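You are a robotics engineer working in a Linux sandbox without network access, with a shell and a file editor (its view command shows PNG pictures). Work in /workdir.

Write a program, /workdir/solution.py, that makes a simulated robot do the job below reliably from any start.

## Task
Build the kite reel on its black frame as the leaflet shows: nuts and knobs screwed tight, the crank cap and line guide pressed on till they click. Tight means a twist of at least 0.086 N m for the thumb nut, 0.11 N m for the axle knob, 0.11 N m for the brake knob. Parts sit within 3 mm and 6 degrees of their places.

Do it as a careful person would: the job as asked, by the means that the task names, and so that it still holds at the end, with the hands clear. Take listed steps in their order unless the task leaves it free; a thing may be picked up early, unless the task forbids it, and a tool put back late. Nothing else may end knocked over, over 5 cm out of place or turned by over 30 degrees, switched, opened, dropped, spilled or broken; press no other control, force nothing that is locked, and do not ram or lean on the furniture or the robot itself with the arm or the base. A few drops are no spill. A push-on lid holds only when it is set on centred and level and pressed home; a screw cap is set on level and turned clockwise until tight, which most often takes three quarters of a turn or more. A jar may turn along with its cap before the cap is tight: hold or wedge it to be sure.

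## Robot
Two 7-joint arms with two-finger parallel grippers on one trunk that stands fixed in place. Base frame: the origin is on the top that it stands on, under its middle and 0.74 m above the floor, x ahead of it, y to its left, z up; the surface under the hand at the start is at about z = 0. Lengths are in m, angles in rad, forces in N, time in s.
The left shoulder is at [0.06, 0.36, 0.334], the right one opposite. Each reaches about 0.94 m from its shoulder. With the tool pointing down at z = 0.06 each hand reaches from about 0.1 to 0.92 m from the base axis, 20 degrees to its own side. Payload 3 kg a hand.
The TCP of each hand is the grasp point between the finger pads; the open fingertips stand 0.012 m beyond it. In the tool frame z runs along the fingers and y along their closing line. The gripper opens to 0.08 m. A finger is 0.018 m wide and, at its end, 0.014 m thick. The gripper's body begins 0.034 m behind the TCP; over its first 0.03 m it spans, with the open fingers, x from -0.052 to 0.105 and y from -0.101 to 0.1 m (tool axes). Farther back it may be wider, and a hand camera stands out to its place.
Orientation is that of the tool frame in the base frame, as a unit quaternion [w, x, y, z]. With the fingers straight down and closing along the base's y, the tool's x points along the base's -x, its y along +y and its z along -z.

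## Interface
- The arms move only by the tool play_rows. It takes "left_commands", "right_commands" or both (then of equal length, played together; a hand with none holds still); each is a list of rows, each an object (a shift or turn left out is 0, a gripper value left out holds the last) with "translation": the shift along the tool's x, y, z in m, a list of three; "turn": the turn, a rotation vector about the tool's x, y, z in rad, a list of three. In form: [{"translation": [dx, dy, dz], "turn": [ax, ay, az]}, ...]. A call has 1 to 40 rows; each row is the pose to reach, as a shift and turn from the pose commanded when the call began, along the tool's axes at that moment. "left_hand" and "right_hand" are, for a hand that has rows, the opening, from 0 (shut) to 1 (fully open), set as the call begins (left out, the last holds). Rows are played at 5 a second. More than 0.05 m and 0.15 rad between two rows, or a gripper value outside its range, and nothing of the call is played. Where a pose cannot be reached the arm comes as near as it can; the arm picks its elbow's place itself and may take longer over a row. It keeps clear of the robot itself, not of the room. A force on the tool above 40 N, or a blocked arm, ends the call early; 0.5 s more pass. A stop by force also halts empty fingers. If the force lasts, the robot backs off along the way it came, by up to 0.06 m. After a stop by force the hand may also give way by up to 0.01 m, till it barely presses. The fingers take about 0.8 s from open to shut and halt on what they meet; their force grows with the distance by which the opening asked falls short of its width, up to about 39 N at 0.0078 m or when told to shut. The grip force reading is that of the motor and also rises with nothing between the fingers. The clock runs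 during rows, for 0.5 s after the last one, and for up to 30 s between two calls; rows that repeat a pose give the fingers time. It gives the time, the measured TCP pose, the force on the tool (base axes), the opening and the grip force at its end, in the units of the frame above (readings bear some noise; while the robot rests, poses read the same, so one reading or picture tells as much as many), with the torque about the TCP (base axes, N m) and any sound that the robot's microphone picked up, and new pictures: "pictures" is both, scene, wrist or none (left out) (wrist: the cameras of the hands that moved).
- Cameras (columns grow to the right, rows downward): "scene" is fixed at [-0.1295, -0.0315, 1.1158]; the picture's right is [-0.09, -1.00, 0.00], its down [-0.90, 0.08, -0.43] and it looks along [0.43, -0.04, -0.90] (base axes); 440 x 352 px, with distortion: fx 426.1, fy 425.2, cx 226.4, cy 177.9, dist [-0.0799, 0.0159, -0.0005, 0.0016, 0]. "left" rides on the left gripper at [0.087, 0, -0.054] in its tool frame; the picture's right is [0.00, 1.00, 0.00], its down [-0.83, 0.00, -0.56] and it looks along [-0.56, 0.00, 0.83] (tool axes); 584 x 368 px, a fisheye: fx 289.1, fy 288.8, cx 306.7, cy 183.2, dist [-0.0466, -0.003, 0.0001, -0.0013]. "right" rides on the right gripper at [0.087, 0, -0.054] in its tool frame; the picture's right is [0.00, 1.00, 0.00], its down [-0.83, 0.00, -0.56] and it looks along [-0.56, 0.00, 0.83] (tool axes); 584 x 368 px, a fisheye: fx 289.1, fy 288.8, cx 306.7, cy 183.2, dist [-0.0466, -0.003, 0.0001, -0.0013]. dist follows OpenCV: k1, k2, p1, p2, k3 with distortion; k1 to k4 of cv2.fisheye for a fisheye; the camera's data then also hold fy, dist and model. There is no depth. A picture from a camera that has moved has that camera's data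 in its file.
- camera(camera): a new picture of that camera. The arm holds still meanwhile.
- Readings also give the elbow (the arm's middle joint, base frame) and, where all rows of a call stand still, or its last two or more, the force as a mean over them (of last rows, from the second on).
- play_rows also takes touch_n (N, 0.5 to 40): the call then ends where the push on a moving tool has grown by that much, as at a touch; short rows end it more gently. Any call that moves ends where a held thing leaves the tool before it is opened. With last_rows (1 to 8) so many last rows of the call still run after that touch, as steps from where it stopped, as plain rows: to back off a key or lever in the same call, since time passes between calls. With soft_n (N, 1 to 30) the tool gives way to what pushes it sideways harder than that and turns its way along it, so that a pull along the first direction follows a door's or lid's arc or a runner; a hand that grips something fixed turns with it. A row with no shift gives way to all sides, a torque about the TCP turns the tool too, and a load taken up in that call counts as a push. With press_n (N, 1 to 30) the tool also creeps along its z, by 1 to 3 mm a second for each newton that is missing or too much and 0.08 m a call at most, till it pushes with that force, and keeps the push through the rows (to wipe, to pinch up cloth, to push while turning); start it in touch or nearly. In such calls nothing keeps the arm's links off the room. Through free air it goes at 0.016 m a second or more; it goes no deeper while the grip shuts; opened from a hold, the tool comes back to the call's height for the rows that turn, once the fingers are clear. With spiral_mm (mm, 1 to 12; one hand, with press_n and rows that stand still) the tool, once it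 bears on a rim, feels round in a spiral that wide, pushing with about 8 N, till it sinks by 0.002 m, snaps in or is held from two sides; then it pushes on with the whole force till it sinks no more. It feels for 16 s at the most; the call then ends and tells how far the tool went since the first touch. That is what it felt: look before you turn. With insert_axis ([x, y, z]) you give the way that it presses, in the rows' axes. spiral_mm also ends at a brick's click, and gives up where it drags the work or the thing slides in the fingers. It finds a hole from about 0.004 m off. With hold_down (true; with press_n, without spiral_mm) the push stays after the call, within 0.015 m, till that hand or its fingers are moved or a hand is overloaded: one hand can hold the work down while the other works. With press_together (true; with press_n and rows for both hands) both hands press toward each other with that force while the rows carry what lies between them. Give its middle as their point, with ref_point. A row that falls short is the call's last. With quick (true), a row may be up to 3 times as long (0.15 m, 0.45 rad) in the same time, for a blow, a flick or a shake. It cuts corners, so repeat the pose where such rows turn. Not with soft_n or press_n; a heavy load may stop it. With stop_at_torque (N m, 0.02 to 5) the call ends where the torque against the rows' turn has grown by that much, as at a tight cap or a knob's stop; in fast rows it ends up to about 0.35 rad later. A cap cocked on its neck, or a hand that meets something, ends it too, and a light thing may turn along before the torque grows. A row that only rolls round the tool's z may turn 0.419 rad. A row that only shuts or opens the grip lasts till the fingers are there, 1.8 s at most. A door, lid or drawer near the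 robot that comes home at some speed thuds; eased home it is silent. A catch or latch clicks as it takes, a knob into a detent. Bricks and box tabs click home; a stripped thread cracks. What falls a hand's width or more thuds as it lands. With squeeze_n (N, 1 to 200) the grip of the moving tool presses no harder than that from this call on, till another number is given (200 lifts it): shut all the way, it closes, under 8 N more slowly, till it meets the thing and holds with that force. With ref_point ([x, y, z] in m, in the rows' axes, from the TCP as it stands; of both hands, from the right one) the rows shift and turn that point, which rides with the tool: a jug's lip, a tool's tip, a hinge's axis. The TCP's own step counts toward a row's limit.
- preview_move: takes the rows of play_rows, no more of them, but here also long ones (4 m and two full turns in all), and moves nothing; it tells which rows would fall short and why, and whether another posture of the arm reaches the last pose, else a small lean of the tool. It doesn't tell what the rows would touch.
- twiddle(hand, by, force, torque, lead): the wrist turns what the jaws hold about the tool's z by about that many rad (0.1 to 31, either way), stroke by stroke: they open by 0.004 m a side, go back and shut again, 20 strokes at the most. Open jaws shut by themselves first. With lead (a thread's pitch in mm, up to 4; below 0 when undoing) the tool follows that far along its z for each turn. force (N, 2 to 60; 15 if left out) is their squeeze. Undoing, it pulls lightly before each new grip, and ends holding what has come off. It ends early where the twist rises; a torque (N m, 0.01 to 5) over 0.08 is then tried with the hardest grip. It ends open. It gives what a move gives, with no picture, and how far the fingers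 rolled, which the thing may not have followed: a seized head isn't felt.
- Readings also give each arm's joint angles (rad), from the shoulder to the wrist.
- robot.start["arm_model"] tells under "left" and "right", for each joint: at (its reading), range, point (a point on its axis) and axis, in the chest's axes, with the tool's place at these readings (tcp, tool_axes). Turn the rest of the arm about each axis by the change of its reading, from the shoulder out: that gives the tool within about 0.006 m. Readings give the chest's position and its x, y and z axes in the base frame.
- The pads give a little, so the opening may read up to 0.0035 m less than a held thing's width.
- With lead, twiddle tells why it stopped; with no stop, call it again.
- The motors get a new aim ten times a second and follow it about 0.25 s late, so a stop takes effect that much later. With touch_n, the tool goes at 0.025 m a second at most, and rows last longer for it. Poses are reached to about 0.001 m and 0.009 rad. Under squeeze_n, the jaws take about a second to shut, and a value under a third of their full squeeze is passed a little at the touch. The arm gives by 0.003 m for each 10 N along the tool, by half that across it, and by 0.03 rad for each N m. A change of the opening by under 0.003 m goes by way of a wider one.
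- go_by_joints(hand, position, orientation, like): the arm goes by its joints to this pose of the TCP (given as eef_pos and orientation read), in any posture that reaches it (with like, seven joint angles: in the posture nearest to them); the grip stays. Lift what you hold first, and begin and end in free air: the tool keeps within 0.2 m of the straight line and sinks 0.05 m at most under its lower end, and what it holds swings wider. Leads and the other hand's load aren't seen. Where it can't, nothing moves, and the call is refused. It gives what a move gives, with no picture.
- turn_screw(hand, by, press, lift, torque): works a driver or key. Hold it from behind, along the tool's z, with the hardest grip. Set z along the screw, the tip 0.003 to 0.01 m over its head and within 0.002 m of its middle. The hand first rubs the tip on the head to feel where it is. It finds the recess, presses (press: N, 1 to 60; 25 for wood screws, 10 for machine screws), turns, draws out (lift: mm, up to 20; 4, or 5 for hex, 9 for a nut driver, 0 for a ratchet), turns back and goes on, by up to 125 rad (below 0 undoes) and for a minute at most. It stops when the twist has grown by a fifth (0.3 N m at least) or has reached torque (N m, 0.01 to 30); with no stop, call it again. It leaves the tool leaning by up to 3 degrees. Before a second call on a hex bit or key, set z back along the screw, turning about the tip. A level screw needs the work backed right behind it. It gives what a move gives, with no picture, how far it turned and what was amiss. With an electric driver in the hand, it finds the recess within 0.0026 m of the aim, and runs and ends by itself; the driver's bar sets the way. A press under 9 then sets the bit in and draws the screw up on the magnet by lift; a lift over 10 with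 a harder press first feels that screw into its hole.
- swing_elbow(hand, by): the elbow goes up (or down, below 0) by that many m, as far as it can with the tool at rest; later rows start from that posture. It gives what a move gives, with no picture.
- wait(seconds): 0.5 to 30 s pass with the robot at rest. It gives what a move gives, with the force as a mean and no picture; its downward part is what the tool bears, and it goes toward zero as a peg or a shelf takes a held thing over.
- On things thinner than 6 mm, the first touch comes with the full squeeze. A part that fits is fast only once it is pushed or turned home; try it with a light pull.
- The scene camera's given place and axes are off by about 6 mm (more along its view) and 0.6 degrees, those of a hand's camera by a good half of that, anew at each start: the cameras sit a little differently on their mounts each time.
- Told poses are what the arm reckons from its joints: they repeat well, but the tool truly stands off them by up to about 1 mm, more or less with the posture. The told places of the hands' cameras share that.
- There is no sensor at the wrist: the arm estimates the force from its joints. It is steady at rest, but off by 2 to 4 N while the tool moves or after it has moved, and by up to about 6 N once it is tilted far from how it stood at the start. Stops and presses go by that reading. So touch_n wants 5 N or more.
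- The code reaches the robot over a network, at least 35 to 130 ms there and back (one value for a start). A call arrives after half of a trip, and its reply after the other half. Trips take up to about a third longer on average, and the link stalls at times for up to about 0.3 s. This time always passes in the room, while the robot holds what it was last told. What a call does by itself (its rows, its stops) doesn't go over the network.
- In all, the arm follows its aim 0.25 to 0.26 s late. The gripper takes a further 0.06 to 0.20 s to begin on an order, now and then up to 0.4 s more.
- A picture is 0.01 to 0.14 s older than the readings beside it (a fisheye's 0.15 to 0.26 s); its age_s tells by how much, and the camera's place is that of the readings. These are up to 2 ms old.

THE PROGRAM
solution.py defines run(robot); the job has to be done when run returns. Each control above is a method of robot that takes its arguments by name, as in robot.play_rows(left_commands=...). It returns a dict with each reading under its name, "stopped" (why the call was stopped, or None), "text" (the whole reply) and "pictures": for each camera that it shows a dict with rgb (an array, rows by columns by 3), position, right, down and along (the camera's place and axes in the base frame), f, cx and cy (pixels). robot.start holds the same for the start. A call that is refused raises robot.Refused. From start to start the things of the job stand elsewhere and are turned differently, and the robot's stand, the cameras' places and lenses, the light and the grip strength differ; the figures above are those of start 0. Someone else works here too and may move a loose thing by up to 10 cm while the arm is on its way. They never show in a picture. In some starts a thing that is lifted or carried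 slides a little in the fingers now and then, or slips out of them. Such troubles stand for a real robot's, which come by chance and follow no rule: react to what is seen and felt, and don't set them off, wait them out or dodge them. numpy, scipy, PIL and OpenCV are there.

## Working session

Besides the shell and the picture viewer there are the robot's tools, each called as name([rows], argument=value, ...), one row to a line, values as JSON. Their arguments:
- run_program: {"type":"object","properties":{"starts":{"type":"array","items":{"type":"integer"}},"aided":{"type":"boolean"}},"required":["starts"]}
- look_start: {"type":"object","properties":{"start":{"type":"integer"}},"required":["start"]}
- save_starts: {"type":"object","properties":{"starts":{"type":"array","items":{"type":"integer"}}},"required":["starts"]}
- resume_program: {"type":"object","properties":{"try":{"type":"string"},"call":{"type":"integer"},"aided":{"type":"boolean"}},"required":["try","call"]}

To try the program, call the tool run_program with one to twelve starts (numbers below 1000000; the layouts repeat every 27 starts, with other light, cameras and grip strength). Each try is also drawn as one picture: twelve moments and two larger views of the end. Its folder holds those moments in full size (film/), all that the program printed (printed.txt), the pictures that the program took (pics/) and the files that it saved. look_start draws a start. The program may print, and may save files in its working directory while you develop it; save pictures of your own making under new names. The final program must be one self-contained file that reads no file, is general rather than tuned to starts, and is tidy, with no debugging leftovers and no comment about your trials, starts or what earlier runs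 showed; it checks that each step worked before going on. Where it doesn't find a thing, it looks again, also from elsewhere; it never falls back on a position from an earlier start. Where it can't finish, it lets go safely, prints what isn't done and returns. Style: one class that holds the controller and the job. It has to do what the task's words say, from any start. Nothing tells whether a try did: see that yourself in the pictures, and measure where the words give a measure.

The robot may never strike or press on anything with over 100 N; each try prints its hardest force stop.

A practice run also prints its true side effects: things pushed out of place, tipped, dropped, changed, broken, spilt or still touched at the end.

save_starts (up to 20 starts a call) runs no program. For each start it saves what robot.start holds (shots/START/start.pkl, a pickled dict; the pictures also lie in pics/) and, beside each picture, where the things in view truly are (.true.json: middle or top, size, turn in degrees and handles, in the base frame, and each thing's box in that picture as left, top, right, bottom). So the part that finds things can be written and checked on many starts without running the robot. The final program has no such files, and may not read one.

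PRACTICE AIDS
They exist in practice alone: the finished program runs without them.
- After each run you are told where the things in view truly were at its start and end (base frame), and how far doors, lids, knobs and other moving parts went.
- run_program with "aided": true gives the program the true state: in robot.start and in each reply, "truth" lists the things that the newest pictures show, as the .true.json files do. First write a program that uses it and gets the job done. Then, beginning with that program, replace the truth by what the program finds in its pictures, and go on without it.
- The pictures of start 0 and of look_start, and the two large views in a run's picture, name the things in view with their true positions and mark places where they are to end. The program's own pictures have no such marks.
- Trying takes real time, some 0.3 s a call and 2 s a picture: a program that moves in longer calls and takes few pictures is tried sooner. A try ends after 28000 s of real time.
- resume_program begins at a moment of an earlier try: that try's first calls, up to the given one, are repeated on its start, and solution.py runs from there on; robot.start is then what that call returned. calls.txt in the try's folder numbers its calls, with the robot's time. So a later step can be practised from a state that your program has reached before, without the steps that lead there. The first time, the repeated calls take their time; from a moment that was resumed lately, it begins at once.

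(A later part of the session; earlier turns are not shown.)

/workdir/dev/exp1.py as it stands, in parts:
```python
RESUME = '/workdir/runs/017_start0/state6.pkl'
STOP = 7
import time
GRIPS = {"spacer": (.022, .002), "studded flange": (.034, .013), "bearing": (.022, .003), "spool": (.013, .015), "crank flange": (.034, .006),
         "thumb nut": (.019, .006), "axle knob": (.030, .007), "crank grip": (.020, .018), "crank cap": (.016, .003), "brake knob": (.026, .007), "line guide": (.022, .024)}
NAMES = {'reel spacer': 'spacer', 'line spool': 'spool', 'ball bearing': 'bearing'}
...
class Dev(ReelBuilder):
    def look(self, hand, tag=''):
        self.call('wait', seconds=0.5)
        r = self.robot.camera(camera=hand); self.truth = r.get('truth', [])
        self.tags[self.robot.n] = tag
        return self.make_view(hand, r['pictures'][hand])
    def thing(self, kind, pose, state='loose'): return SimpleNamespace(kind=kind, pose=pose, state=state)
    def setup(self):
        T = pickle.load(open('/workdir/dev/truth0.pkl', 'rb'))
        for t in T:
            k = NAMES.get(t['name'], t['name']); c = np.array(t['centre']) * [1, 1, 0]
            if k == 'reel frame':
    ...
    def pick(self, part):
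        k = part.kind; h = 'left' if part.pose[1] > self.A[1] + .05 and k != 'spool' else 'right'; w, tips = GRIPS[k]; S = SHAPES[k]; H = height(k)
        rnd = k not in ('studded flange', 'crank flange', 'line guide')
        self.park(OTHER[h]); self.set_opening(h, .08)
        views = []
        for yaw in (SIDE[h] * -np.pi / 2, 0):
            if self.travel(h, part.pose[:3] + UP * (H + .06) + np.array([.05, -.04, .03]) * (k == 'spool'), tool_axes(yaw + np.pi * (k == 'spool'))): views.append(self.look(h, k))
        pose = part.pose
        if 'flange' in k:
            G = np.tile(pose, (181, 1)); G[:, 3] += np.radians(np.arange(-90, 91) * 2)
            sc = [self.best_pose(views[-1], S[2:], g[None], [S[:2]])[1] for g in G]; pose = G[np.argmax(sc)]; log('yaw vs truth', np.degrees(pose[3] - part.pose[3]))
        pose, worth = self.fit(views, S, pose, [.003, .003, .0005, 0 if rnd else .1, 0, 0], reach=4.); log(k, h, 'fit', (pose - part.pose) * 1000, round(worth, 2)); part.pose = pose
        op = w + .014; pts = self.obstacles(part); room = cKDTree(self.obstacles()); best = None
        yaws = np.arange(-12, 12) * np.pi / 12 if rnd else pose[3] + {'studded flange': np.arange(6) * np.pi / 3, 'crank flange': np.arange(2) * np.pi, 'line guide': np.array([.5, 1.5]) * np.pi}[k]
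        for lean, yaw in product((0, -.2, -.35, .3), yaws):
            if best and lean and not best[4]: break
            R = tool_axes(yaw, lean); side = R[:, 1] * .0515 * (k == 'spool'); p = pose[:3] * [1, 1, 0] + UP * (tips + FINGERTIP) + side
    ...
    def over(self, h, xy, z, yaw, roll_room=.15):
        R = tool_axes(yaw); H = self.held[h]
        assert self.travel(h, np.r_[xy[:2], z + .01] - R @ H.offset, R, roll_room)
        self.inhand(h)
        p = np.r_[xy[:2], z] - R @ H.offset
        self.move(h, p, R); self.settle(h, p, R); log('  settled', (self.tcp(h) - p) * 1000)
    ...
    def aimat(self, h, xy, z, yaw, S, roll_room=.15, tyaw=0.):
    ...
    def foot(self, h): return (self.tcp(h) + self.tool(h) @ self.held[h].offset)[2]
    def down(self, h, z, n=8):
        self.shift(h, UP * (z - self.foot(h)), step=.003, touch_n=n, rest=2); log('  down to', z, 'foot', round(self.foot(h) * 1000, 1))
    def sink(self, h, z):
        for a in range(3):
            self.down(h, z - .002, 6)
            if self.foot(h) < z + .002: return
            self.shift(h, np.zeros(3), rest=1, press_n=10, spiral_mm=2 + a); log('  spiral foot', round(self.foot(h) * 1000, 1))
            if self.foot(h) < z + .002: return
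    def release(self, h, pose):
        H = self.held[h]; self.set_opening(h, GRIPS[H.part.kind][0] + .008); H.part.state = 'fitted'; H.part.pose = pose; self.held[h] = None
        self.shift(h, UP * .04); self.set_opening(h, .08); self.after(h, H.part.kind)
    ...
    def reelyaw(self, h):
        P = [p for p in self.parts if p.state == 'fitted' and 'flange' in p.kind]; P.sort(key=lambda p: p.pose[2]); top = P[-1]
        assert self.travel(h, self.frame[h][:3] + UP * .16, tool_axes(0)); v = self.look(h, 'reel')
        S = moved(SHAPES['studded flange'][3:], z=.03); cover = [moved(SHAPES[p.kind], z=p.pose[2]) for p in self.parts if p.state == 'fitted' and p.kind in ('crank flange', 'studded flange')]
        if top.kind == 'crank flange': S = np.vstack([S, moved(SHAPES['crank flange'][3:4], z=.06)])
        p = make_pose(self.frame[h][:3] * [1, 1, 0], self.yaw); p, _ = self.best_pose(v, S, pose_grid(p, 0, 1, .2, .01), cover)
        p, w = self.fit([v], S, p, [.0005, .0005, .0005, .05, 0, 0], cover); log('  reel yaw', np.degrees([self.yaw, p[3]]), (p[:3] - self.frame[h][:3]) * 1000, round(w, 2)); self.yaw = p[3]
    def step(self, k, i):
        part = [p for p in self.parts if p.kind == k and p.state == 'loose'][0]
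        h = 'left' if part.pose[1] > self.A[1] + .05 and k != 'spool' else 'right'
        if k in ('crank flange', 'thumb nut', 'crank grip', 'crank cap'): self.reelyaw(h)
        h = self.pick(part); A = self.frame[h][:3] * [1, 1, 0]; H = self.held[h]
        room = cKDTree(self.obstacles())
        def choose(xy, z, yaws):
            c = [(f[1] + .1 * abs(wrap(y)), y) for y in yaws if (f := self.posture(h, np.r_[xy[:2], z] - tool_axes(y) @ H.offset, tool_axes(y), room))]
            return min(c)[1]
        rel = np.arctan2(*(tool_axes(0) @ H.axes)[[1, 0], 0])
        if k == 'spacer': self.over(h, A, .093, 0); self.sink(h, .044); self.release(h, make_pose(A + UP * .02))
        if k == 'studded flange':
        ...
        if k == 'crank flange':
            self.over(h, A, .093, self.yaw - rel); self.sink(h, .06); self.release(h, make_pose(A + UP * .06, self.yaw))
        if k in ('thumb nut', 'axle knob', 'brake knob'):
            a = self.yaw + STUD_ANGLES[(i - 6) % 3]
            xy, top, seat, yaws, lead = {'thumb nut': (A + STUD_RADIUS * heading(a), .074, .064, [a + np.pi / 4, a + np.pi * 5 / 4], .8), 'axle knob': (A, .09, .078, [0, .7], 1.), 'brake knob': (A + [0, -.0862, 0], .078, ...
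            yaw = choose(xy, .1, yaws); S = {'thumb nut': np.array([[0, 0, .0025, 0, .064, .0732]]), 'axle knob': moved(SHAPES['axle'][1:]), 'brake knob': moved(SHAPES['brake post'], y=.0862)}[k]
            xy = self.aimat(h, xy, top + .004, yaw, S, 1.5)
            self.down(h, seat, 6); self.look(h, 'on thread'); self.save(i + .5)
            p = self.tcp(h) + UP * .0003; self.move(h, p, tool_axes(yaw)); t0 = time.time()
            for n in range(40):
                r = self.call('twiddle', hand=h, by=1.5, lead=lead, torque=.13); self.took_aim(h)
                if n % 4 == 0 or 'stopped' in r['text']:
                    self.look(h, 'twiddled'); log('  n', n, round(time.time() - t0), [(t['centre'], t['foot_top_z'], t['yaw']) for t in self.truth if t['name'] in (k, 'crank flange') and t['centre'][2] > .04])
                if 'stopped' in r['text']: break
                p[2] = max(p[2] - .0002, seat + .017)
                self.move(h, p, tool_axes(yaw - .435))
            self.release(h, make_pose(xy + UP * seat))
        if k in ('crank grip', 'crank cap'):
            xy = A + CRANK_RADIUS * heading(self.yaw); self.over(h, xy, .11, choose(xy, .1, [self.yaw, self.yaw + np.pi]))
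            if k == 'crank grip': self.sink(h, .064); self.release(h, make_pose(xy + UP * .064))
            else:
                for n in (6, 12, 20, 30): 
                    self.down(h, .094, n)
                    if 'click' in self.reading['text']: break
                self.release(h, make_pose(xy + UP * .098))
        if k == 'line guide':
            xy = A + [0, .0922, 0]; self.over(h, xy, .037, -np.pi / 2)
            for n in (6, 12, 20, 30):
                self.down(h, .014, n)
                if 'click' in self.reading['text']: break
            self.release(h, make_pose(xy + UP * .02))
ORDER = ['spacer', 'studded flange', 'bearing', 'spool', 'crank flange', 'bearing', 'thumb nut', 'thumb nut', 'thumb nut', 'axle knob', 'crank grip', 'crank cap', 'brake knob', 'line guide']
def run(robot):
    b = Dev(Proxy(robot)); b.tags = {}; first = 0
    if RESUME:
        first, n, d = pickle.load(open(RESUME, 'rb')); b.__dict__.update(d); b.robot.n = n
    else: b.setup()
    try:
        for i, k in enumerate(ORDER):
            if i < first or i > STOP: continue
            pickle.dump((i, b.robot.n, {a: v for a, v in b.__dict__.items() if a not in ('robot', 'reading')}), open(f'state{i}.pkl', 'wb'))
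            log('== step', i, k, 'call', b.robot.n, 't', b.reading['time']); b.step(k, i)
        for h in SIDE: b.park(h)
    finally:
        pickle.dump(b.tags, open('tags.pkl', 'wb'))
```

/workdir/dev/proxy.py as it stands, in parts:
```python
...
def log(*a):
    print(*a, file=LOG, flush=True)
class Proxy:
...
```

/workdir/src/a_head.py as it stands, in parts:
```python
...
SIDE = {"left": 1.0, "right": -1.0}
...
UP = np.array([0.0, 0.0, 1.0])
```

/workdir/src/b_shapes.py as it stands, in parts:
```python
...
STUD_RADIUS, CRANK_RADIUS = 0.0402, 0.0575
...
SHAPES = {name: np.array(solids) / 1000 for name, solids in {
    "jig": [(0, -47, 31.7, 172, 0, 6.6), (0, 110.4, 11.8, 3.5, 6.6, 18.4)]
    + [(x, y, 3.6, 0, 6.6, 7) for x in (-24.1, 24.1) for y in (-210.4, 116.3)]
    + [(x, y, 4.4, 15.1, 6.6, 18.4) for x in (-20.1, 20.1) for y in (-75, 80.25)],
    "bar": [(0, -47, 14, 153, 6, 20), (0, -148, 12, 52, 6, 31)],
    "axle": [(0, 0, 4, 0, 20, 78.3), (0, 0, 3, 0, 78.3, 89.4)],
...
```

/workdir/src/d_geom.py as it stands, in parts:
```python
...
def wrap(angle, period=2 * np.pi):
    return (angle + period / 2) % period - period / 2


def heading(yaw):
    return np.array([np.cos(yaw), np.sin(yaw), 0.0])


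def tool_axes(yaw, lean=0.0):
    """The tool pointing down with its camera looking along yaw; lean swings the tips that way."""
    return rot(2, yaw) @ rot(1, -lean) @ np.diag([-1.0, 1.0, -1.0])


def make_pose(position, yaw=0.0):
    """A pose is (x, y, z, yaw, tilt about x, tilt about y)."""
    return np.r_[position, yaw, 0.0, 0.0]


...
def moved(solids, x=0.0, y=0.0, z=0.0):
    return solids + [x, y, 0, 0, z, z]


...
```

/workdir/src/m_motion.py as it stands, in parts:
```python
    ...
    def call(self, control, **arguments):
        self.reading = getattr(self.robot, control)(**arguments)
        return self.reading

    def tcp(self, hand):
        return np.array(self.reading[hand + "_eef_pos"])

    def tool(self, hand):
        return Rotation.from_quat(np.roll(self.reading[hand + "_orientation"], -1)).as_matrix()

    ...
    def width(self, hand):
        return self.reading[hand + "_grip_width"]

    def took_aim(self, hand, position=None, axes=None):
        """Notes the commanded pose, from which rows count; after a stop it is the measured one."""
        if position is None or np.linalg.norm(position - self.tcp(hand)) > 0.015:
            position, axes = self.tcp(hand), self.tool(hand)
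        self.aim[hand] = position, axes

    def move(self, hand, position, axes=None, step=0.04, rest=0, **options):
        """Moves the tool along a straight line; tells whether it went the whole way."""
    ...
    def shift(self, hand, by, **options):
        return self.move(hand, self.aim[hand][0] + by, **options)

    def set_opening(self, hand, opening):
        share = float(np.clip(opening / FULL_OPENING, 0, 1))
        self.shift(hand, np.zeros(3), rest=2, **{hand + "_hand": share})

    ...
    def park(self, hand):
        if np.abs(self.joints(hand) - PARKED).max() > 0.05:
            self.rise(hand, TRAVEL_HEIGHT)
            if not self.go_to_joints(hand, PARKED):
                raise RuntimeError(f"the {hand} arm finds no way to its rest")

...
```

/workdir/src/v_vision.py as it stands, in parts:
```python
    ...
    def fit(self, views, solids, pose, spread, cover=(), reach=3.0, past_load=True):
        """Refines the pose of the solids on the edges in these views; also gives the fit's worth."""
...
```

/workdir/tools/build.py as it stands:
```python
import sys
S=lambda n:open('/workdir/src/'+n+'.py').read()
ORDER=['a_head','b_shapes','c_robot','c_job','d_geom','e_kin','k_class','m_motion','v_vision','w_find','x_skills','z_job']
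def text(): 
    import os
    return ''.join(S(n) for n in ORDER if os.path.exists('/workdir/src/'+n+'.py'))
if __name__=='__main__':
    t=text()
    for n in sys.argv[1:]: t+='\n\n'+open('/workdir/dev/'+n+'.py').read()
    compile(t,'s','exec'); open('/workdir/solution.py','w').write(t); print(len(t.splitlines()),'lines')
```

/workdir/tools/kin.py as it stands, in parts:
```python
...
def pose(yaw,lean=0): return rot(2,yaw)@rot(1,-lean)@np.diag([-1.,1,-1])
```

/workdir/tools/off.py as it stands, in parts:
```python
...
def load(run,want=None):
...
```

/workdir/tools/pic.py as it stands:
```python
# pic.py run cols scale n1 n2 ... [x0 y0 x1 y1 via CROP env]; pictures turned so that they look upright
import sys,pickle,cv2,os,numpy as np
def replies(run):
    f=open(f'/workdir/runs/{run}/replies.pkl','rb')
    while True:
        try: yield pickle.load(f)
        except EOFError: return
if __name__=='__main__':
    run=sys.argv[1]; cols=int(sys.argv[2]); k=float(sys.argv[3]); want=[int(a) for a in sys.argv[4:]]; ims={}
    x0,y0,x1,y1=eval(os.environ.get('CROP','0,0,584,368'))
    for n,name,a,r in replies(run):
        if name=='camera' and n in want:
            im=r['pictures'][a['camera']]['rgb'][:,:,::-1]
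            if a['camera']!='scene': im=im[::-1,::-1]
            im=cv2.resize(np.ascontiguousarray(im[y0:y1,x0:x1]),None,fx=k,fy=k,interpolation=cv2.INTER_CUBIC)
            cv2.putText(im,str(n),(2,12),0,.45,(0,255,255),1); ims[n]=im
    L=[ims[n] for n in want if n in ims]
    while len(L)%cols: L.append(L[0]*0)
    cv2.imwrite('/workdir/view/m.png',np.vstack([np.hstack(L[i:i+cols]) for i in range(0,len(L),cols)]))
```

View /workdir/view/m.png

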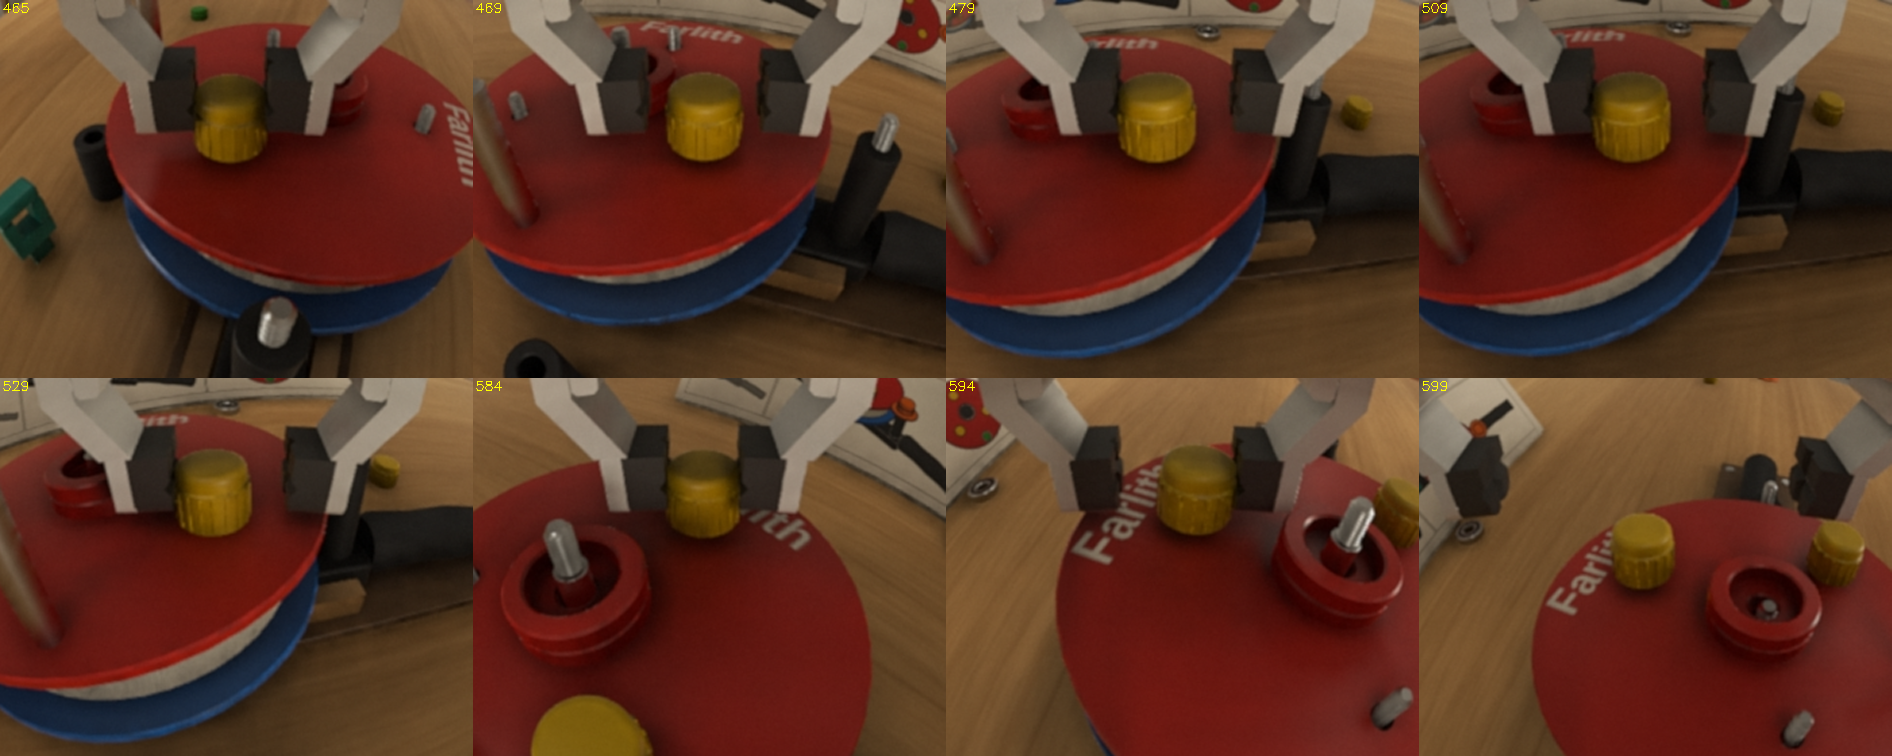

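```bash
cd /workdir/tools; python3 - <<'E'
from pic import replies
for n,name,a,r in replies('021_start0'):
    if r!='refused' and 'right_eef_pos' in r and (463<=n<=478 or 582<=n<=593) and name!='wait': print(n,name,r['time'],r['right_joint angles'][6],r['right_grip_width'],r['right_ft_force'])
for n,name,a,r in replies('020_start0'):
    if n==397: print(r['text'][-700:])
E
```

```text
463 play_rows 586.4 -0.998 0.0176 [1.1, -1.5, 0.0]
466 play_rows 588.4 -1.019 0.0176 [1.4, -1.6, -0.6]
467 twiddle 595.3 0.478 0.0288 [0.4, -1.2, -0.3]
470 play_rows 599.3 -0.545 0.0288 [1.1, -1.0, -0.4]
471 twiddle 606.8 0.934 0.0284 [-0.4, -5.5, 0.9]
472 play_rows 610.4 -0.56 0.0288 [1.1, -1.0, 0.2]
473 twiddle 617.8 0.932 0.0281 [-1.7, -5.6, 2.9]
474 play_rows 621.6 -0.557 0.0288 [1.4, -0.8, 0.0]
475 twiddle 629.5 0.939 0.0284 [-1.6, -5.5, 2.6]
476 play_rows 633.2 -0.557 0.0288 [1.1, -1.1, 0.6]
477 twiddle 640.7 0.925 0.0288 [-2.7, -4.5, 3.8]
582 play_rows 936.6 0.072 0.0176 [1.4, -0.8, 1.3]
585 play_rows 938.6 0.073 0.0176 [3.3, -0.5, 1.2]
586 twiddle 945.5 1.51 0.0288 [1.5, -0.8, -0.8]
589 play_rows 949.5 0.515 0.0288 [1.6, -0.5, -0.9]
590 twiddle 957.0 1.939 0.0288 [4.3, -1.2, 0.8]
591 play_rows 960.9 0.518 0.0292 [0.8, -0.3, -0.2]
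592 twiddle 976.2 2.002 0.0292 [4.2, 0.8, 0.8]
09, -0.04, -0.1]
left_grip_width: 0.0799
left_finger_force: 0.2
left_joint angles: [-1.094, -0.302, -0.003, 2.203, -0.002, 1.234, -0.298]
left_elbow: [0.0531, 0.3469, 0.66]
right_eef_pos: [0.4084, -0.5135, 0.0174]
right_orientation: [0.001, 0.682, 0.731, -0.001]
right_ft_force: [0.9, -1.4, 0.1]
right_mean force: [0.74, -1.35, 0.2]
right_ft_torque: [0.13, 0.09, 0.04]
right_grip_width: 0.0292
right_finger_force: 0.1
right_joint angles: [-0.068, 0.374, -0.195, 2.686, 0.67, 0.113, 0.585]
right_elbow: [0.2491, -0.3891, 0.5991]
chest position: [-0.0001, 0.0, 0.3339]
chest axes: [[1.0, 0.0, 0.0], [0.0, 1.0, 0.0], [0.0, 0.0, 1.0]]
stops so far: 1, the hardest at 40 N
fingers rolled: 1.501
strokes: 2
```

```bash
cd /workdir/tools; python3 - <<'E'
from pic import replies
import numpy as np
for n,name,a,r in replies('020_start0'):
    if name=='twiddle': q=r['right_orientation']; print(a['by'],round(2*np.arctan2(q[1],q[2]),3),r['time'],r['text'][-12:].replace('\n',' '))
for n,name,a,r in replies('021_start0'):
    if n==467: print([l for l in r['text'].splitlines() if 'allow' in l])
E
```

```text
0.5 0.503 512.0 6 strokes: 1
1.0 0.993 521.7 5 strokes: 1
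1.5 1.501 533.3 1 strokes: 2
2.0 2.0 546.4 7 strokes: 2
3.0 0.907 569.4 2 strokes: 3
4.5 1.365 591.7 3 strokes: 3
8 1.724 625.8 4 strokes: 4
3.0 0.914 647.9 2 strokes: 3
8.0 1.715 680.6 4 strokes: 4
[]
```

```bash
cd /workdir
python3 - <<'E'
s=open('dev/exp1.py').read()
a=s.index("            p = self.tcp(h) + UP * .0003; self.move(h, p, tool_axes(yaw)); t0")
b=s.index("            self.release(h, make_pose(xy + UP * seat))")
s=s[:a]+'''            if self.foot(h) > top - .002: self.shift(h, np.zeros(3), rest=1, press_n=8, spiral_mm=2); log('  spiral foot', round(self.foot(h) * 1000, 1)); self.shift(h, UP * .002)
            p = self.tcp(h) + UP * .0003; self.move(h, p, tool_axes(yaw)); t0 = time.time(); w = GRIPS[k][0]
            def rep(n):
                self.look(h, 'twiddled'); log('  n', n, round(time.time() - t0), self.reading['time'], self.reading[h + '_ft_force'], [(t['centre'], t['foot_top_z'], t['yaw']) for t in self.truth if t['name'] in (k, 'crank flange') and t['centre'][2] > .04])
            def roll(by, wait, **kw):
                rows = [{'turn': [0, 0, by * s]} for s in [0] * wait + [.25, .5, .75, 1]]
                self.call('play_rows', **{h + '_commands': rows}, **kw)
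            for n in range(int((self.foot(h) - seat) * 1000 / lead * 2 * np.pi / 1.5 * .8)):
                roll(1.5, 5, squeeze_n=10, **{h + '_hand': 0.}); 
                if n % 6 == 0: log('   w', self.width(h), self.reading[h + '_finger_force'], self.reading[h + '_ft_force'], self.reading[h + '_ft_torque'])
                roll(-1.5, 4, **{h + '_hand': (w + .008) / .08})
                if n % 6 == 0: rep(n)
            self.move(h, p - UP * .003, tool_axes(yaw), squeeze_n=200); p = p - UP * .003
            for n in range(40):
                r = self.call('twiddle', hand=h, by=1.5, lead=lead, torque=.14); self.took_aim(h)
                if n % 4 == 0 or 'stopped' in r['text']: rep(n)
                if 'stopped' in r['text']: break
                self.move(h, p, tool_axes(yaw))
'''+s[b:]
s=s.replace("STOP = 7","STOP = 13")
s=s.replace("b.__dict__.update(d); b.robot.n = n\n","""b.__dict__.update(d); b.robot.n = n
        p = [p for p in b.parts if p.kind == 'bearing' and p.pose[2] > .06][0]; p.state = 'loose'; p.pose = make_pose([.53, -.147, 0]); first = 5
""")
s=s.replace("if i < first or i > STOP: continue","if i < first or i > STOP or i in (7, 8): continue")
s=s.replace("self.over(h, xy, .11, choose(xy, .1, [self.yaw, self.yaw + np.pi]))","xy = self.aimat(h, xy, .11, choose(xy, .1, [self.yaw, self.yaw + np.pi]), np.array([[0, 0, .0034, 0, .064 if k == 'crank grip' else .098, .106]]))")
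s=s.replace("self.over(h, xy, .037, -np.pi / 2)","xy = self.aimat(h, xy, .037, -np.pi / 2, moved(SHAPES['socket'], y=-.0922))")
s=s.replace("""            log('== step', i, k, 'call', b.robot.n, 't', b.reading['time']); b.step(k, i)""","""            log('== step', i, k, 'call', b.robot.n, 't', b.reading['time'], time.ctime()); b.step(k, i)""")
open('dev/exp1.py','w').write(s)
s=open('src/m_motion.py').read()
open('src/m_motion.py','w').write(s)
E
grep -n "line guide" dev/exp1.py | cut -c1-220; python3 tools/build.py proxy exp1
```

```text
5:         "thumb nut": (.019, .006), "axle knob": (.030, .007), "crank grip": (.020, .018), "crank cap": (.016, .003), "brake knob": (.026, .007), "line guide": (.022, .024)}
25:                p = self.thing(k, make_pose(c, np.radians(t['yaw']) + (np.pi / 2 if k == 'line guide' else 0))); self.parts.append(p)
45:        rnd = k not in ('studded flange', 'crank flange', 'line guide')
56:        yaws = np.arange(-12, 12) * np.pi / 12 if rnd else pose[3] + {'studded flange': np.arange(6) * np.pi / 3, 'crank flange': np.arange(2) * np.pi, 'line guide': np.array([.5, 1.5]) * np.pi}[k]
183:        if k == 'line guide':
189:ORDER = ['spacer', 'studded flange', 'bearing', 'spool', 'crank flange', 'bearing', 'thumb nut', 'thumb nut', 'thumb nut', 'axle knob', 'crank grip', 'crank cap', 'brake knob', 'line guide']
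838 lines
```

```bash
cd /workdir; python3 - <<'E'
s=open('dev/exp1.py').read()
s=s.replace("time.ctime()); b.step(k, i)","""time.ctime())
            try: b.step(k, i)
            except (TypeError, AssertionError, ValueError) as e: log('FAILED', repr(e))""")
open('dev/exp1.py','w').write(s)
E
python3 tools/build.py proxy exp1
```

```text
840 lines
```

resume_program(try="017_start0", call=385, aided=true)

```text
start 0: the program ran to its end; ended at 1716 s after 541 calls; force stops 0; side effects: reel crank cap is still touched; picture: runs/022_start0/film.png
truly, at the start (base frame, m): reel spacer middle [0.451, -0.102, 0.005], turned -179.0 degrees; studded flange middle [0.429, 0.158, 0.022], turned -86.0 degrees; line spool middle [0.254, 0.297, 0.013], turned -49.0 degrees; crank flange middle [0.42, -0.374, 0.023], turned 40.0 degrees; ball bearing middle [0.445, 0.366, 0.004], turned -153.0 degrees; ball bearing middle [0.497, -0.064, 0.004], turned 21.0 degrees; crank grip middle [0.244, -0.064, 0.017], turned -37.0 degrees; thumb nut middle [0.25, -0.182, 0.009], turned 112.0 degrees; thumb nut middle [0.408, -0.221, 0.009], turned -7.0 degrees; thumb nut middle [0.409, -0.514, 0.009], turned -22.0 degrees; axle knob middle [0.527, -0.573, 0.01], turned -166.0 degrees; brake knob middle [0.332, -0.597, 0.011], turned -93.0 degrees; crank cap middle [0.224, 0.156, 0.006], turned 74.0 degrees; line guide middle [0.228, -0.108, 0.02], turned 159.0 degrees; leaflet middle [0.646, -0.096, 0.133], turned -90.0 degrees; reel frame middle [0.335, -0.107, 0.048], turned -90.0 degrees
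truly, at the end (base frame, m): studded flange middle [0.335, -0.06, 0.052], turned -130.0 degrees; line spool middle [0.335, -0.061, 0.047], turned 59.0 degrees; crank flange middle [0.335, -0.06, 0.083], turned -131.0 degrees; crank grip middle [0.244, -0.064, 0.017], turned -37.0 degrees; thumb nut middle [0.298, -0.073, 0.072], turned 154.0 degrees; thumb nut middle [0.408, -0.221, 0.009], turned -7.0 degrees; thumb nut middle [0.409, -0.514, 0.009], turned -22.0 degrees; axle knob middle [0.335, -0.06, 0.088], turned -175.0 degrees; brake knob middle [0.335, -0.146, 0.077], turned -57.0 degrees; crank cap middle [0.271, 0.773, 0.396], turned 160.0 degrees; line guide middle [0.228, -0.108, 0.02], turned 159.0 degrees
```

```bash
cd /workdir; cut -c1-400 runs/022_start0/log.txt | sed "s/ T \[[^]]*\]//; s/{'hand.*}//; s/play_rows //" | grep -v 'strokes: 2$' | grep -v 'in hand\|at grasp\|touch_n.: 10\|saved\|settled\|reel frame' | cut -c1-230
```

```text
== step 5 bearing call 385 t 500.4 Wed Dec 23 19:05:32 2026
bearing right fit [ 0.35 -0.93 -0.11  0.    0.    0.  ] 0.69
  grasp lean 0.3
  width 0.0202 39.3 [0.1, -1.8, 0.6]
   #412 {'touch_n': 6} [ 414.5 -319.6   17.5] F [1.2, -2.6, -0.1] w 0.0202 stopped in row 5 (right hand): TOUCH
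  down to -0.003 foot 0.5
bearing right fit [-0.17 -0.46 -1.03  0.    0.    0.  ] 0.73
  grasp lean 0
  width 0.0202 38.8 [1.0, -1.9, 0.2]
   #450 {'touch_n': 6} [335.1 -59.9  91.9] F [1.5, -0.6, 0.8] w 0.0202 stopped in row 8 (right hand): TOUCH
  down to 0.07 foot 75.5
   #451 {'press_n': 10, 'spiral_mm': 2} [335.5 -60.2  87.9] F [0.7, -2.5, 7.7] w 0.0202 the right tool went since the first touch: [0.0, -0.0002, -0.0033]
  spiral foot 71.5
  TRUTH ball bearing [0.335, -0.06, 0.073] [0.07, 0.077] 19.0 0
== step 6 thumb nut call 459 t 606.3 Wed Dec 23 19:07:31 2026
  reel yaw [179.67 178.88] [-0.09  0.2   0.39] 0.56
thumb nut right fit [0. 0. 0. 0. 0. 0.] 0.0
  grasp lean -0.2
  width 0.0176 39.5 [1.9, -0.5, 1.1]
   #484 {'touch_n': 6} [ 421.2 -318.8   14.6] F [0.7, -0.9, 1.3] w 0.0176 stopped in row 6 (right hand): TOUCH
  down to -0.003 foot -0.3
thumb nut right fit [ 1.05 -0.52 -0.38  0.    0.    0.  ] 0.67
  grasp lean 0
  width 0.0176 38.7 [0.7, 0.0, 0.8]
  target [ 1.44 -0.23  0.  ] 0.77
  target [ 1.38 -0.7   0.  ] 0.87
  target [ 1.38 -0.35 -0.  ] 0.71
   #523 {'touch_n': 6} [315.2 -94.9  86.1] F [0.6, -1.6, 1.3] w 0.0176 stopped in row 6 (right hand): TOUCH
  down to 0.064 foot 67.9
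   w 0.0184 12.2 [0.6, -0.7, -0.2] [0.15, 0.17, -0.02]
  n 0 9 690.2 [0.8, -0.9, -0.2] [([0.336, -0.06, 0.083], [0.06, 0.106], -92.0), ([0.315, -0.095, 0.077], [0.068, 0.086], 128.0)]
   w 0.018 9.5 [1.0, -0.3, 0.1] [0.08, 0.27, 0.04]
  n 6 58 725.2 [1.1, -1.1, -0.8] [([0.336, -0.06, 0.083], [0.06, 0.106], -92.0), ([0.315, -0.095, 0.076], [0.067, 0.084], -27.0)]
   w 0.018 10.3 [0.5, -0.3, -0.9] [0.1, 0.05, 0.04]
  n 12 109 760.6 [1.0, -0.8, -0.6] [([0.335, -0.061, 0.083], [0.06, 0.106], -93.0), ([0.314, -0.095, 0.075], [0.066, 0.083], -180.0)]
  n 0 147 781.1 [1.2, -0.2, -0.1] [([0.335, -0.061, 0.083], [0.06, 0.106], -94.0), ([0.314, -0.095, 0.074], [0.066, 0.083], -78.0)]
  n 4 222 826.6 [1.1, -0.1, -1.7] [([0.336, -0.061, 0.083], [0.06, 0.106], -93.0), ([0.315, -0.095, 0.073], [0.065, 0.082], -61.0)]
  n 8 294 872.1 [0.5, -1.2, -0.1] [([0.336, -0.061, 0.083], [0.06, 0.106], -93.0), ([0.315, -0.095, 0.073], [0.064, 0.081], -45.0)]
  n 12 364 921.1 [1.3, -0.1, -1.6] [([0.335, -0.061, 0.083], [0.06, 0.106], -110.0), ([0.305, -0.088, 0.072], [0.064, 0.081], -180.0)]
   #598 twiddle  [310.3 -89.7  85.7] F [1.1, -1.0, -0.2] w 0.0299 fingers rolled: 1.501 | strokes: 3
  n 16 451 981.1 [1.6, -0.7, -0.9] [([0.335, -0.061, 0.083], [0.06, 0.106], -110.0), ([0.305, -0.087, 0.072], [0.064, 0.081], 177.0)]
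   #614 twiddle  [308.8 -91.7  85.8] F [0.7, -1.1, -1.5] w 0.0299 fingers rolled: 1.501 | strokes: 3
  n 20 541 1039.6 [0.7, -1.2, -1.5] [([0.335, -0.061, 0.083], [0.06, 0.106], -106.0), ([0.307, -0.089, 0.072], [0.064, 0.081], 179.0)]
   #618 twiddle  [313.4 -96.   84.7] F [0.8, -0.9, -0.4] w 0.0 fingers rolled: 0.82 | strokes: 1 | stopped: the grip shut on nothing
  n 21 566 1062.3 [0.8, -0.9, -0.5] [([0.336, -0.059, 0.083], [0.06, 0.106], -132.0), ([0.298, -0.072, 0.072], [0.064, 0.081], 154.0)]
  TRUTH thumb nut [0.298, -0.072, 0.072] [0.064, 0.081] 154.0 0
== step 9 axle knob call 628 t 1070.5 Wed Dec 23 19:18:00 2026
axle knob right fit [ 0.5  -1.66 -0.9   0.    0.    0.  ] 0.7
  grasp lean 0
  width 0.0292 38.6 [1.9, -0.7, -0.7]
  target [-0.25  0.68  0.  ] 0.68
  target [1.42 0.78 0.  ] 0.54
  target [-0.34  0.76 -0.17] 0.66
   #672 {'touch_n': 6} [334.8 -59.6 102.9] F [1.3, -0.9, 0.9] w 0.0292 stopped in row 6 (right hand): TOUCH
  down to 0.078 foot 83.7
   w 0.0295 11.8 [2.1, -2.3, 0.1] [0.27, 0.22, 0.27]
  n 0 8 1127.2 [1.4, -1.6, -1.5] [([0.335, -0.059, 0.083], [0.06, 0.106], -132.0), ([0.335, -0.06, 0.094], [0.084, 0.104], 93.0)]
   w 0.0292 9.4 [2.3, -2.4, -0.2] [0.26, 0.11, 0.13]
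  n 6 45 1163.2 [1.4, -1.0, -0.5] [([0.335, -0.059, 0.083], [0.06, 0.106], -132.0), ([0.335, -0.06, 0.092], [0.082, 0.102], -62.0)]
   w 0.0292 9.4 [2.0, -1.1, -0.7] [0.18, 0.31, 0.17]
  n 12 79 1198.6 [1.5, -0.7, 0.3] [([0.335, -0.059, 0.083], [0.06, 0.106], -132.0), ([0.335, -0.06, 0.091], [0.081, 0.101], 145.0)]
   w 0.0284 10.3 [1.2, -2.1, -0.3] [0.25, 0.18, 0.2]
  n 18 118 1235.1 [1.1, -2.0, 0.4] [([0.335, -0.059, 0.083], [0.06, 0.106], -132.0), ([0.335, -0.06, 0.09], [0.08, 0.1], -10.0)]
  n 0 129 1244.7 [0.6, -1.6, 0.8] [([0.335, -0.059, 0.083], [0.06, 0.106], -132.0), ([0.335, -0.06, 0.089], [0.079, 0.099], -96.0)]
  n 4 172 1292.1 [1.6, -0.7, -0.9] [([0.335, -0.059, 0.083], [0.06, 0.106], -132.0), ([0.335, -0.06, 0.088], [0.078, 0.098], -80.0)]
   #739 twiddle  [335.2 -59.6  99.8] F [1.4, -0.3, -0.4] w 0.0446 fingers rolled: 0.035 | strokes: 2 | stopped: the twist at the wrist rose to the torque asked for
  n 6 199 1321.7 [1.4, -0.3, -0.5] [([0.335, -0.06, 0.083], [0.06, 0.106], -131.0), ([0.335, -0.06, 0.088], [0.078, 0.098], -175.0)]
  TRUTH axle knob [0.335, -0.06, 0.088] [0.078, 0.098] -175.0 0
== step 10 crank grip call 749 t 1328.9 Wed Dec 23 19:22:03 2026
  reel yaw [178.88 189.23] [-0.04  0.13  0.74] 0.09
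crank grip right fit [ 0.97 -1.09 -0.55  0.    0.    0.  ] 0.88
FAILED TypeError('cannot unpack non-iterable NoneType object')
== step 11 crank cap call 765 t 1347.6 Wed Dec 23 19:22:17 2026
  reel yaw [189.23 200.19] [-0.1  -0.11  0.43] 0.2
crank cap left fit [0. 0. 0. 0. 0. 0.] 0.0
  grasp lean -0.35
  width 0.0148 39.6 [2.8, 0.2, 2.3]
FAILED AssertionError()
== step 12 brake knob call 793 t 1385.8 Wed Dec 23 19:22:38 2026
brake knob right fit [ 0.13 -1.07 -0.65  0.    0.    0.  ] 0.66
  grasp lean 0
  width 0.023 38.9 [1.7, -1.1, 0.2]
  target [0.09 0.98 0.  ] 0.89
  target [-0.41  0.85  0.  ] 0.72
  target [ 0.12  0.95 -0.27] 0.83
   #835 {'touch_n': 6} [ 335.9 -145.5   90.7] F [2.3, -0.8, -0.1] w 0.023 stopped in row 6 (right hand): TOUCH
  down to 0.066 foot 71.0
   w 0.0234 12.5 [2.9, -0.9, -3.6] [0.21, 0.31, 0.03]
  n 0 13 1446.5 [2.2, -1.0, -0.8] [([0.335, -0.059, 0.083], [0.06, 0.106], -131.0), ([0.335, -0.146, 0.082], [0.071, 0.093], -150.0)]
   w 0.0234 10.1 [1.3, -1.9, -0.9] [0.31, 0.35, 0.18]
  n 6 68 1483.1 [2.0, -1.3, -1.0] [([0.335, -0.059, 0.083], [0.06, 0.106], -131.0), ([0.335, -0.146, 0.081], [0.07, 0.092], 63.0)]
   w 0.023 10.3 [1.1, -1.6, -1.0] [0.29, 0.22, 0.04]
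  n 12 130 1519.8 [2.5, -0.4, -1.3] [([0.336, -0.059, 0.083], [0.06, 0.106], -131.0), ([0.335, -0.146, 0.079], [0.068, 0.09], -90.0)]
  n 0 171 1547.4 [2.4, -1.2, -0.7] [([0.336, -0.059, 0.083], [0.06, 0.106], -131.0), ([0.335, -0.146, 0.079], [0.068, 0.09], -69.0)]
  n 4 253 1609.8 [2.0, -1.2, -1.6] [([0.335, -0.059, 0.083], [0.06, 0.106], -132.0), ([0.335, -0.146, 0.078], [0.067, 0.089], -50.0)]
  n 8 334 1672.3 [2.7, -0.8, 0.6] [([0.336, -0.059, 0.083], [0.06, 0.106], -131.0), ([0.335, -0.145, 0.077], [0.066, 0.088], -34.0)]
   #902 twiddle  [ 336.3 -145.9   86.7] F [2.3, -0.3, -0.7] w 0.0367 fingers rolled: 0.559 | strokes: 2 | stopped: the twist at the wrist rose to the torque asked for
  n 9 355 1689.5 [2.2, -0.3, -0.7] [([0.335, -0.06, 0.083], [0.06, 0.106], -131.0), ([0.335, -0.146, 0.077], [0.066, 0.088], -57.0)]
  TRUTH brake knob [0.335, -0.146, 0.077] [0.066, 0.088] -57.0 0
== step 13 line guide call 912 t 1696.8 Wed Dec 23 19:29:31 2026
line guide right fit [  0.66  -1.45  -0.02 -24.36   0.     0.  ] 0.81
FAILED TypeError('cannot unpack non-iterable NoneType object')
```

```bash
cd /workdir
python3 - <<'E'
s=open('dev/exp1.py').read()
s=s.replace("self.tags[self.robot.n] = tag\n","""self.tags[self.robot.n] = tag
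        for t in self.truth:
            k = NAMES.get(t['name'], t['name']); c = np.array(t['centre']) * [1, 1, 0]; P = [p for p in self.parts if p.kind == k and p.state == 'loose']
            if P and t['foot_top_z'][0] < .002 and not any(self.held.values()):
                p = min(P, key=lambda p: np.linalg.norm(p.pose[:3] - c))
                if np.linalg.norm(p.pose[:3] - c) > .008: log('MOVED', k); p.pose = make_pose(c, np.radians(t['yaw']) + (np.pi / 2 if k == 'line guide' else 0)); self.moved = True
""")
s=s.replace("        pose = part.pose\n        if 'flange' in k:","        if self.__dict__.pop('moved', 0): return self.pick(part)\n        pose = part.pose\n        if 'flange' in k:")
s=s.replace("views.append(self.look(h, k))\n        pose, worth = self.fit(views[-1:]","views.append(self.look(h, k))\n        if self.__dict__.pop('moved', 0): return self.pick(part)\n        pose, worth = self.fit(views[-1:]")
a=s.index("            for n in range(int((self.foot(h) - seat)")
b=s.index("            self.release(h, make_pose(xy + UP * seat))")
s=s[:a]+'''            for n in range(20):
                roll(1.5, 5, squeeze_n=10, **{h + '_hand': 0.}); roll(-1.5, 4, **{h + '_hand': (w + .008) / .08})
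            rep(n); p = p - UP * .004
            def tz(): return self.reading[h + '_ft_torque'][2]
            for n in range(12):
                self.move(h, p, tool_axes(yaw)); self.shift(h, np.zeros(3), rest=4, squeeze_n=200, **{h + '_hand': 0.}); t = tz()
                r = self.call('play_rows', **{h + '_commands': [{'turn': [0, 0, .1 * j]} for j in range(1, 16)]}, stop_at_torque=.1); self.took_aim(h)
                log('   slow', n, t, tz(), 'rolled', round(wrap(yaw - np.arctan2(-self.tool(h)[1, 0], -self.tool(h)[0, 0])), 2))
                if r['stopped']: break
                self.set_opening(h, w + .008)
            log('   rest', [self.call('wait', seconds=.5)[h + '_ft_torque'][2] for _ in range(5)]); rep(n)
            for m in range(3):
                self.set_opening(h, w + .008); t = tz(); self.move(h, p, tool_axes(yaw)); self.shift(h, np.zeros(3), rest=4, **{h + '_hand': 0.}); L = []; C = False
                for j in range(24):
                    r = self.call('play_rows', **{h + '_commands': [{'turn': [0, 0, .06]}]}); L.append(tz()); C |= 'crack' in r['text']
                    if j % 8 == 7: rep(round(wrap(yaw - np.arctan2(-self.tool(h)[1, 0], -self.tool(h)[0, 0])), 2))
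                self.took_aim(h); log('   curve', t, L)
                if C: break
'''+s[b:]
s=s.replace("if k in ('crank flange', 'thumb nut', 'crank grip', 'crank cap'): self.reelyaw(h)","if k in ('crank flange', 'thumb nut') or i == 11.5: self.reelyaw(h)")
s=s[:s.index('def run(robot)')]+'''def run(robot):
    b = Dev(Proxy(robot)); b.tags = {}
    v = pickle.load(open('/workdir/dev/truths.pkl', 'rb')).get(tuple(robot.start['pictures']['scene']['position']), (54,))[0]
    b.setup()
    if v == 27: b.parts.sort(key=lambda p: abs(p.pose[1] + .5))
    if v == 54:
        for k, xy in (('crank grip', (.40, .0)), ):
            pass
    try:
        for i in {0: (12, 13), 27: (0, 1, 2, 6), 54: (9, 0.5)}[v]:
            if i == .5: b.captest(); continue
            k = ORDER[i]; log('== step', i, k, 'call', b.robot.n, 't', b.reading['time'], time.ctime())
            try: b.step(k, i)
            except (TypeError, AssertionError, ValueError) as e: log('FAILED', repr(e))
        for h in SIDE: b.park(h)
    finally:
        pickle.dump(b.tags, open('tags.pkl', 'wb'))
'''
s=s.replace("    def step(self, k, i):",'''    def captest(self):
        h = 'right'; F = [p for p in self.parts if p.kind == 'crank flange'][0]; xy = F.pose[:3] + CRANK_RADIUS * heading(F.pose[3] - np.pi / 2)
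        for k in ('crank grip', 'crank cap'):
            part = [p for p in self.parts if p.kind == k][0]; self.force = h; self.pick(part)
            xy = self.aimat(h, xy, .05, 0., np.array([[0, 0, .0034, 0, .004 if k == 'crank grip' else .038, .046]]))
            if k == 'crank grip': self.sink(h, .004); self.release(h, make_pose(xy + UP * .004))
            else:
                for n in (6, 10, 14, 18, 24, 30):
                    self.down(h, .034, n)
                    if 'click' in self.reading['text']: break
                    self.shift(h, UP * .001)
                self.release(h, make_pose(xy + UP * .038))
            log([t for t in self.truth if t['name'] == k])
    def step(self, k, i):''')
s=s.replace("k != 'spool' else 'right'; w, tips","k != 'spool' else 'right'; h = getattr(self, 'force', h); w, tips")
s=s.replace("""            for n in (6, 12, 20, 30):
                self.down(h, .014, n)
                if 'click' in self.reading['text']: break""","""            for n in (6, 10, 14, 18, 24, 30):
                self.down(h, .014, n)
                if 'click' in self.reading['text']: break
                self.shift(h, UP * .001)""")
s=s.replace("if self.foot(h) > top - .002:","if self.foot(h) > top - .0025:")
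open('dev/exp1.py','w').write(s)
E
python3 tools/build.py proxy exp1
```

```text
869 lines
```

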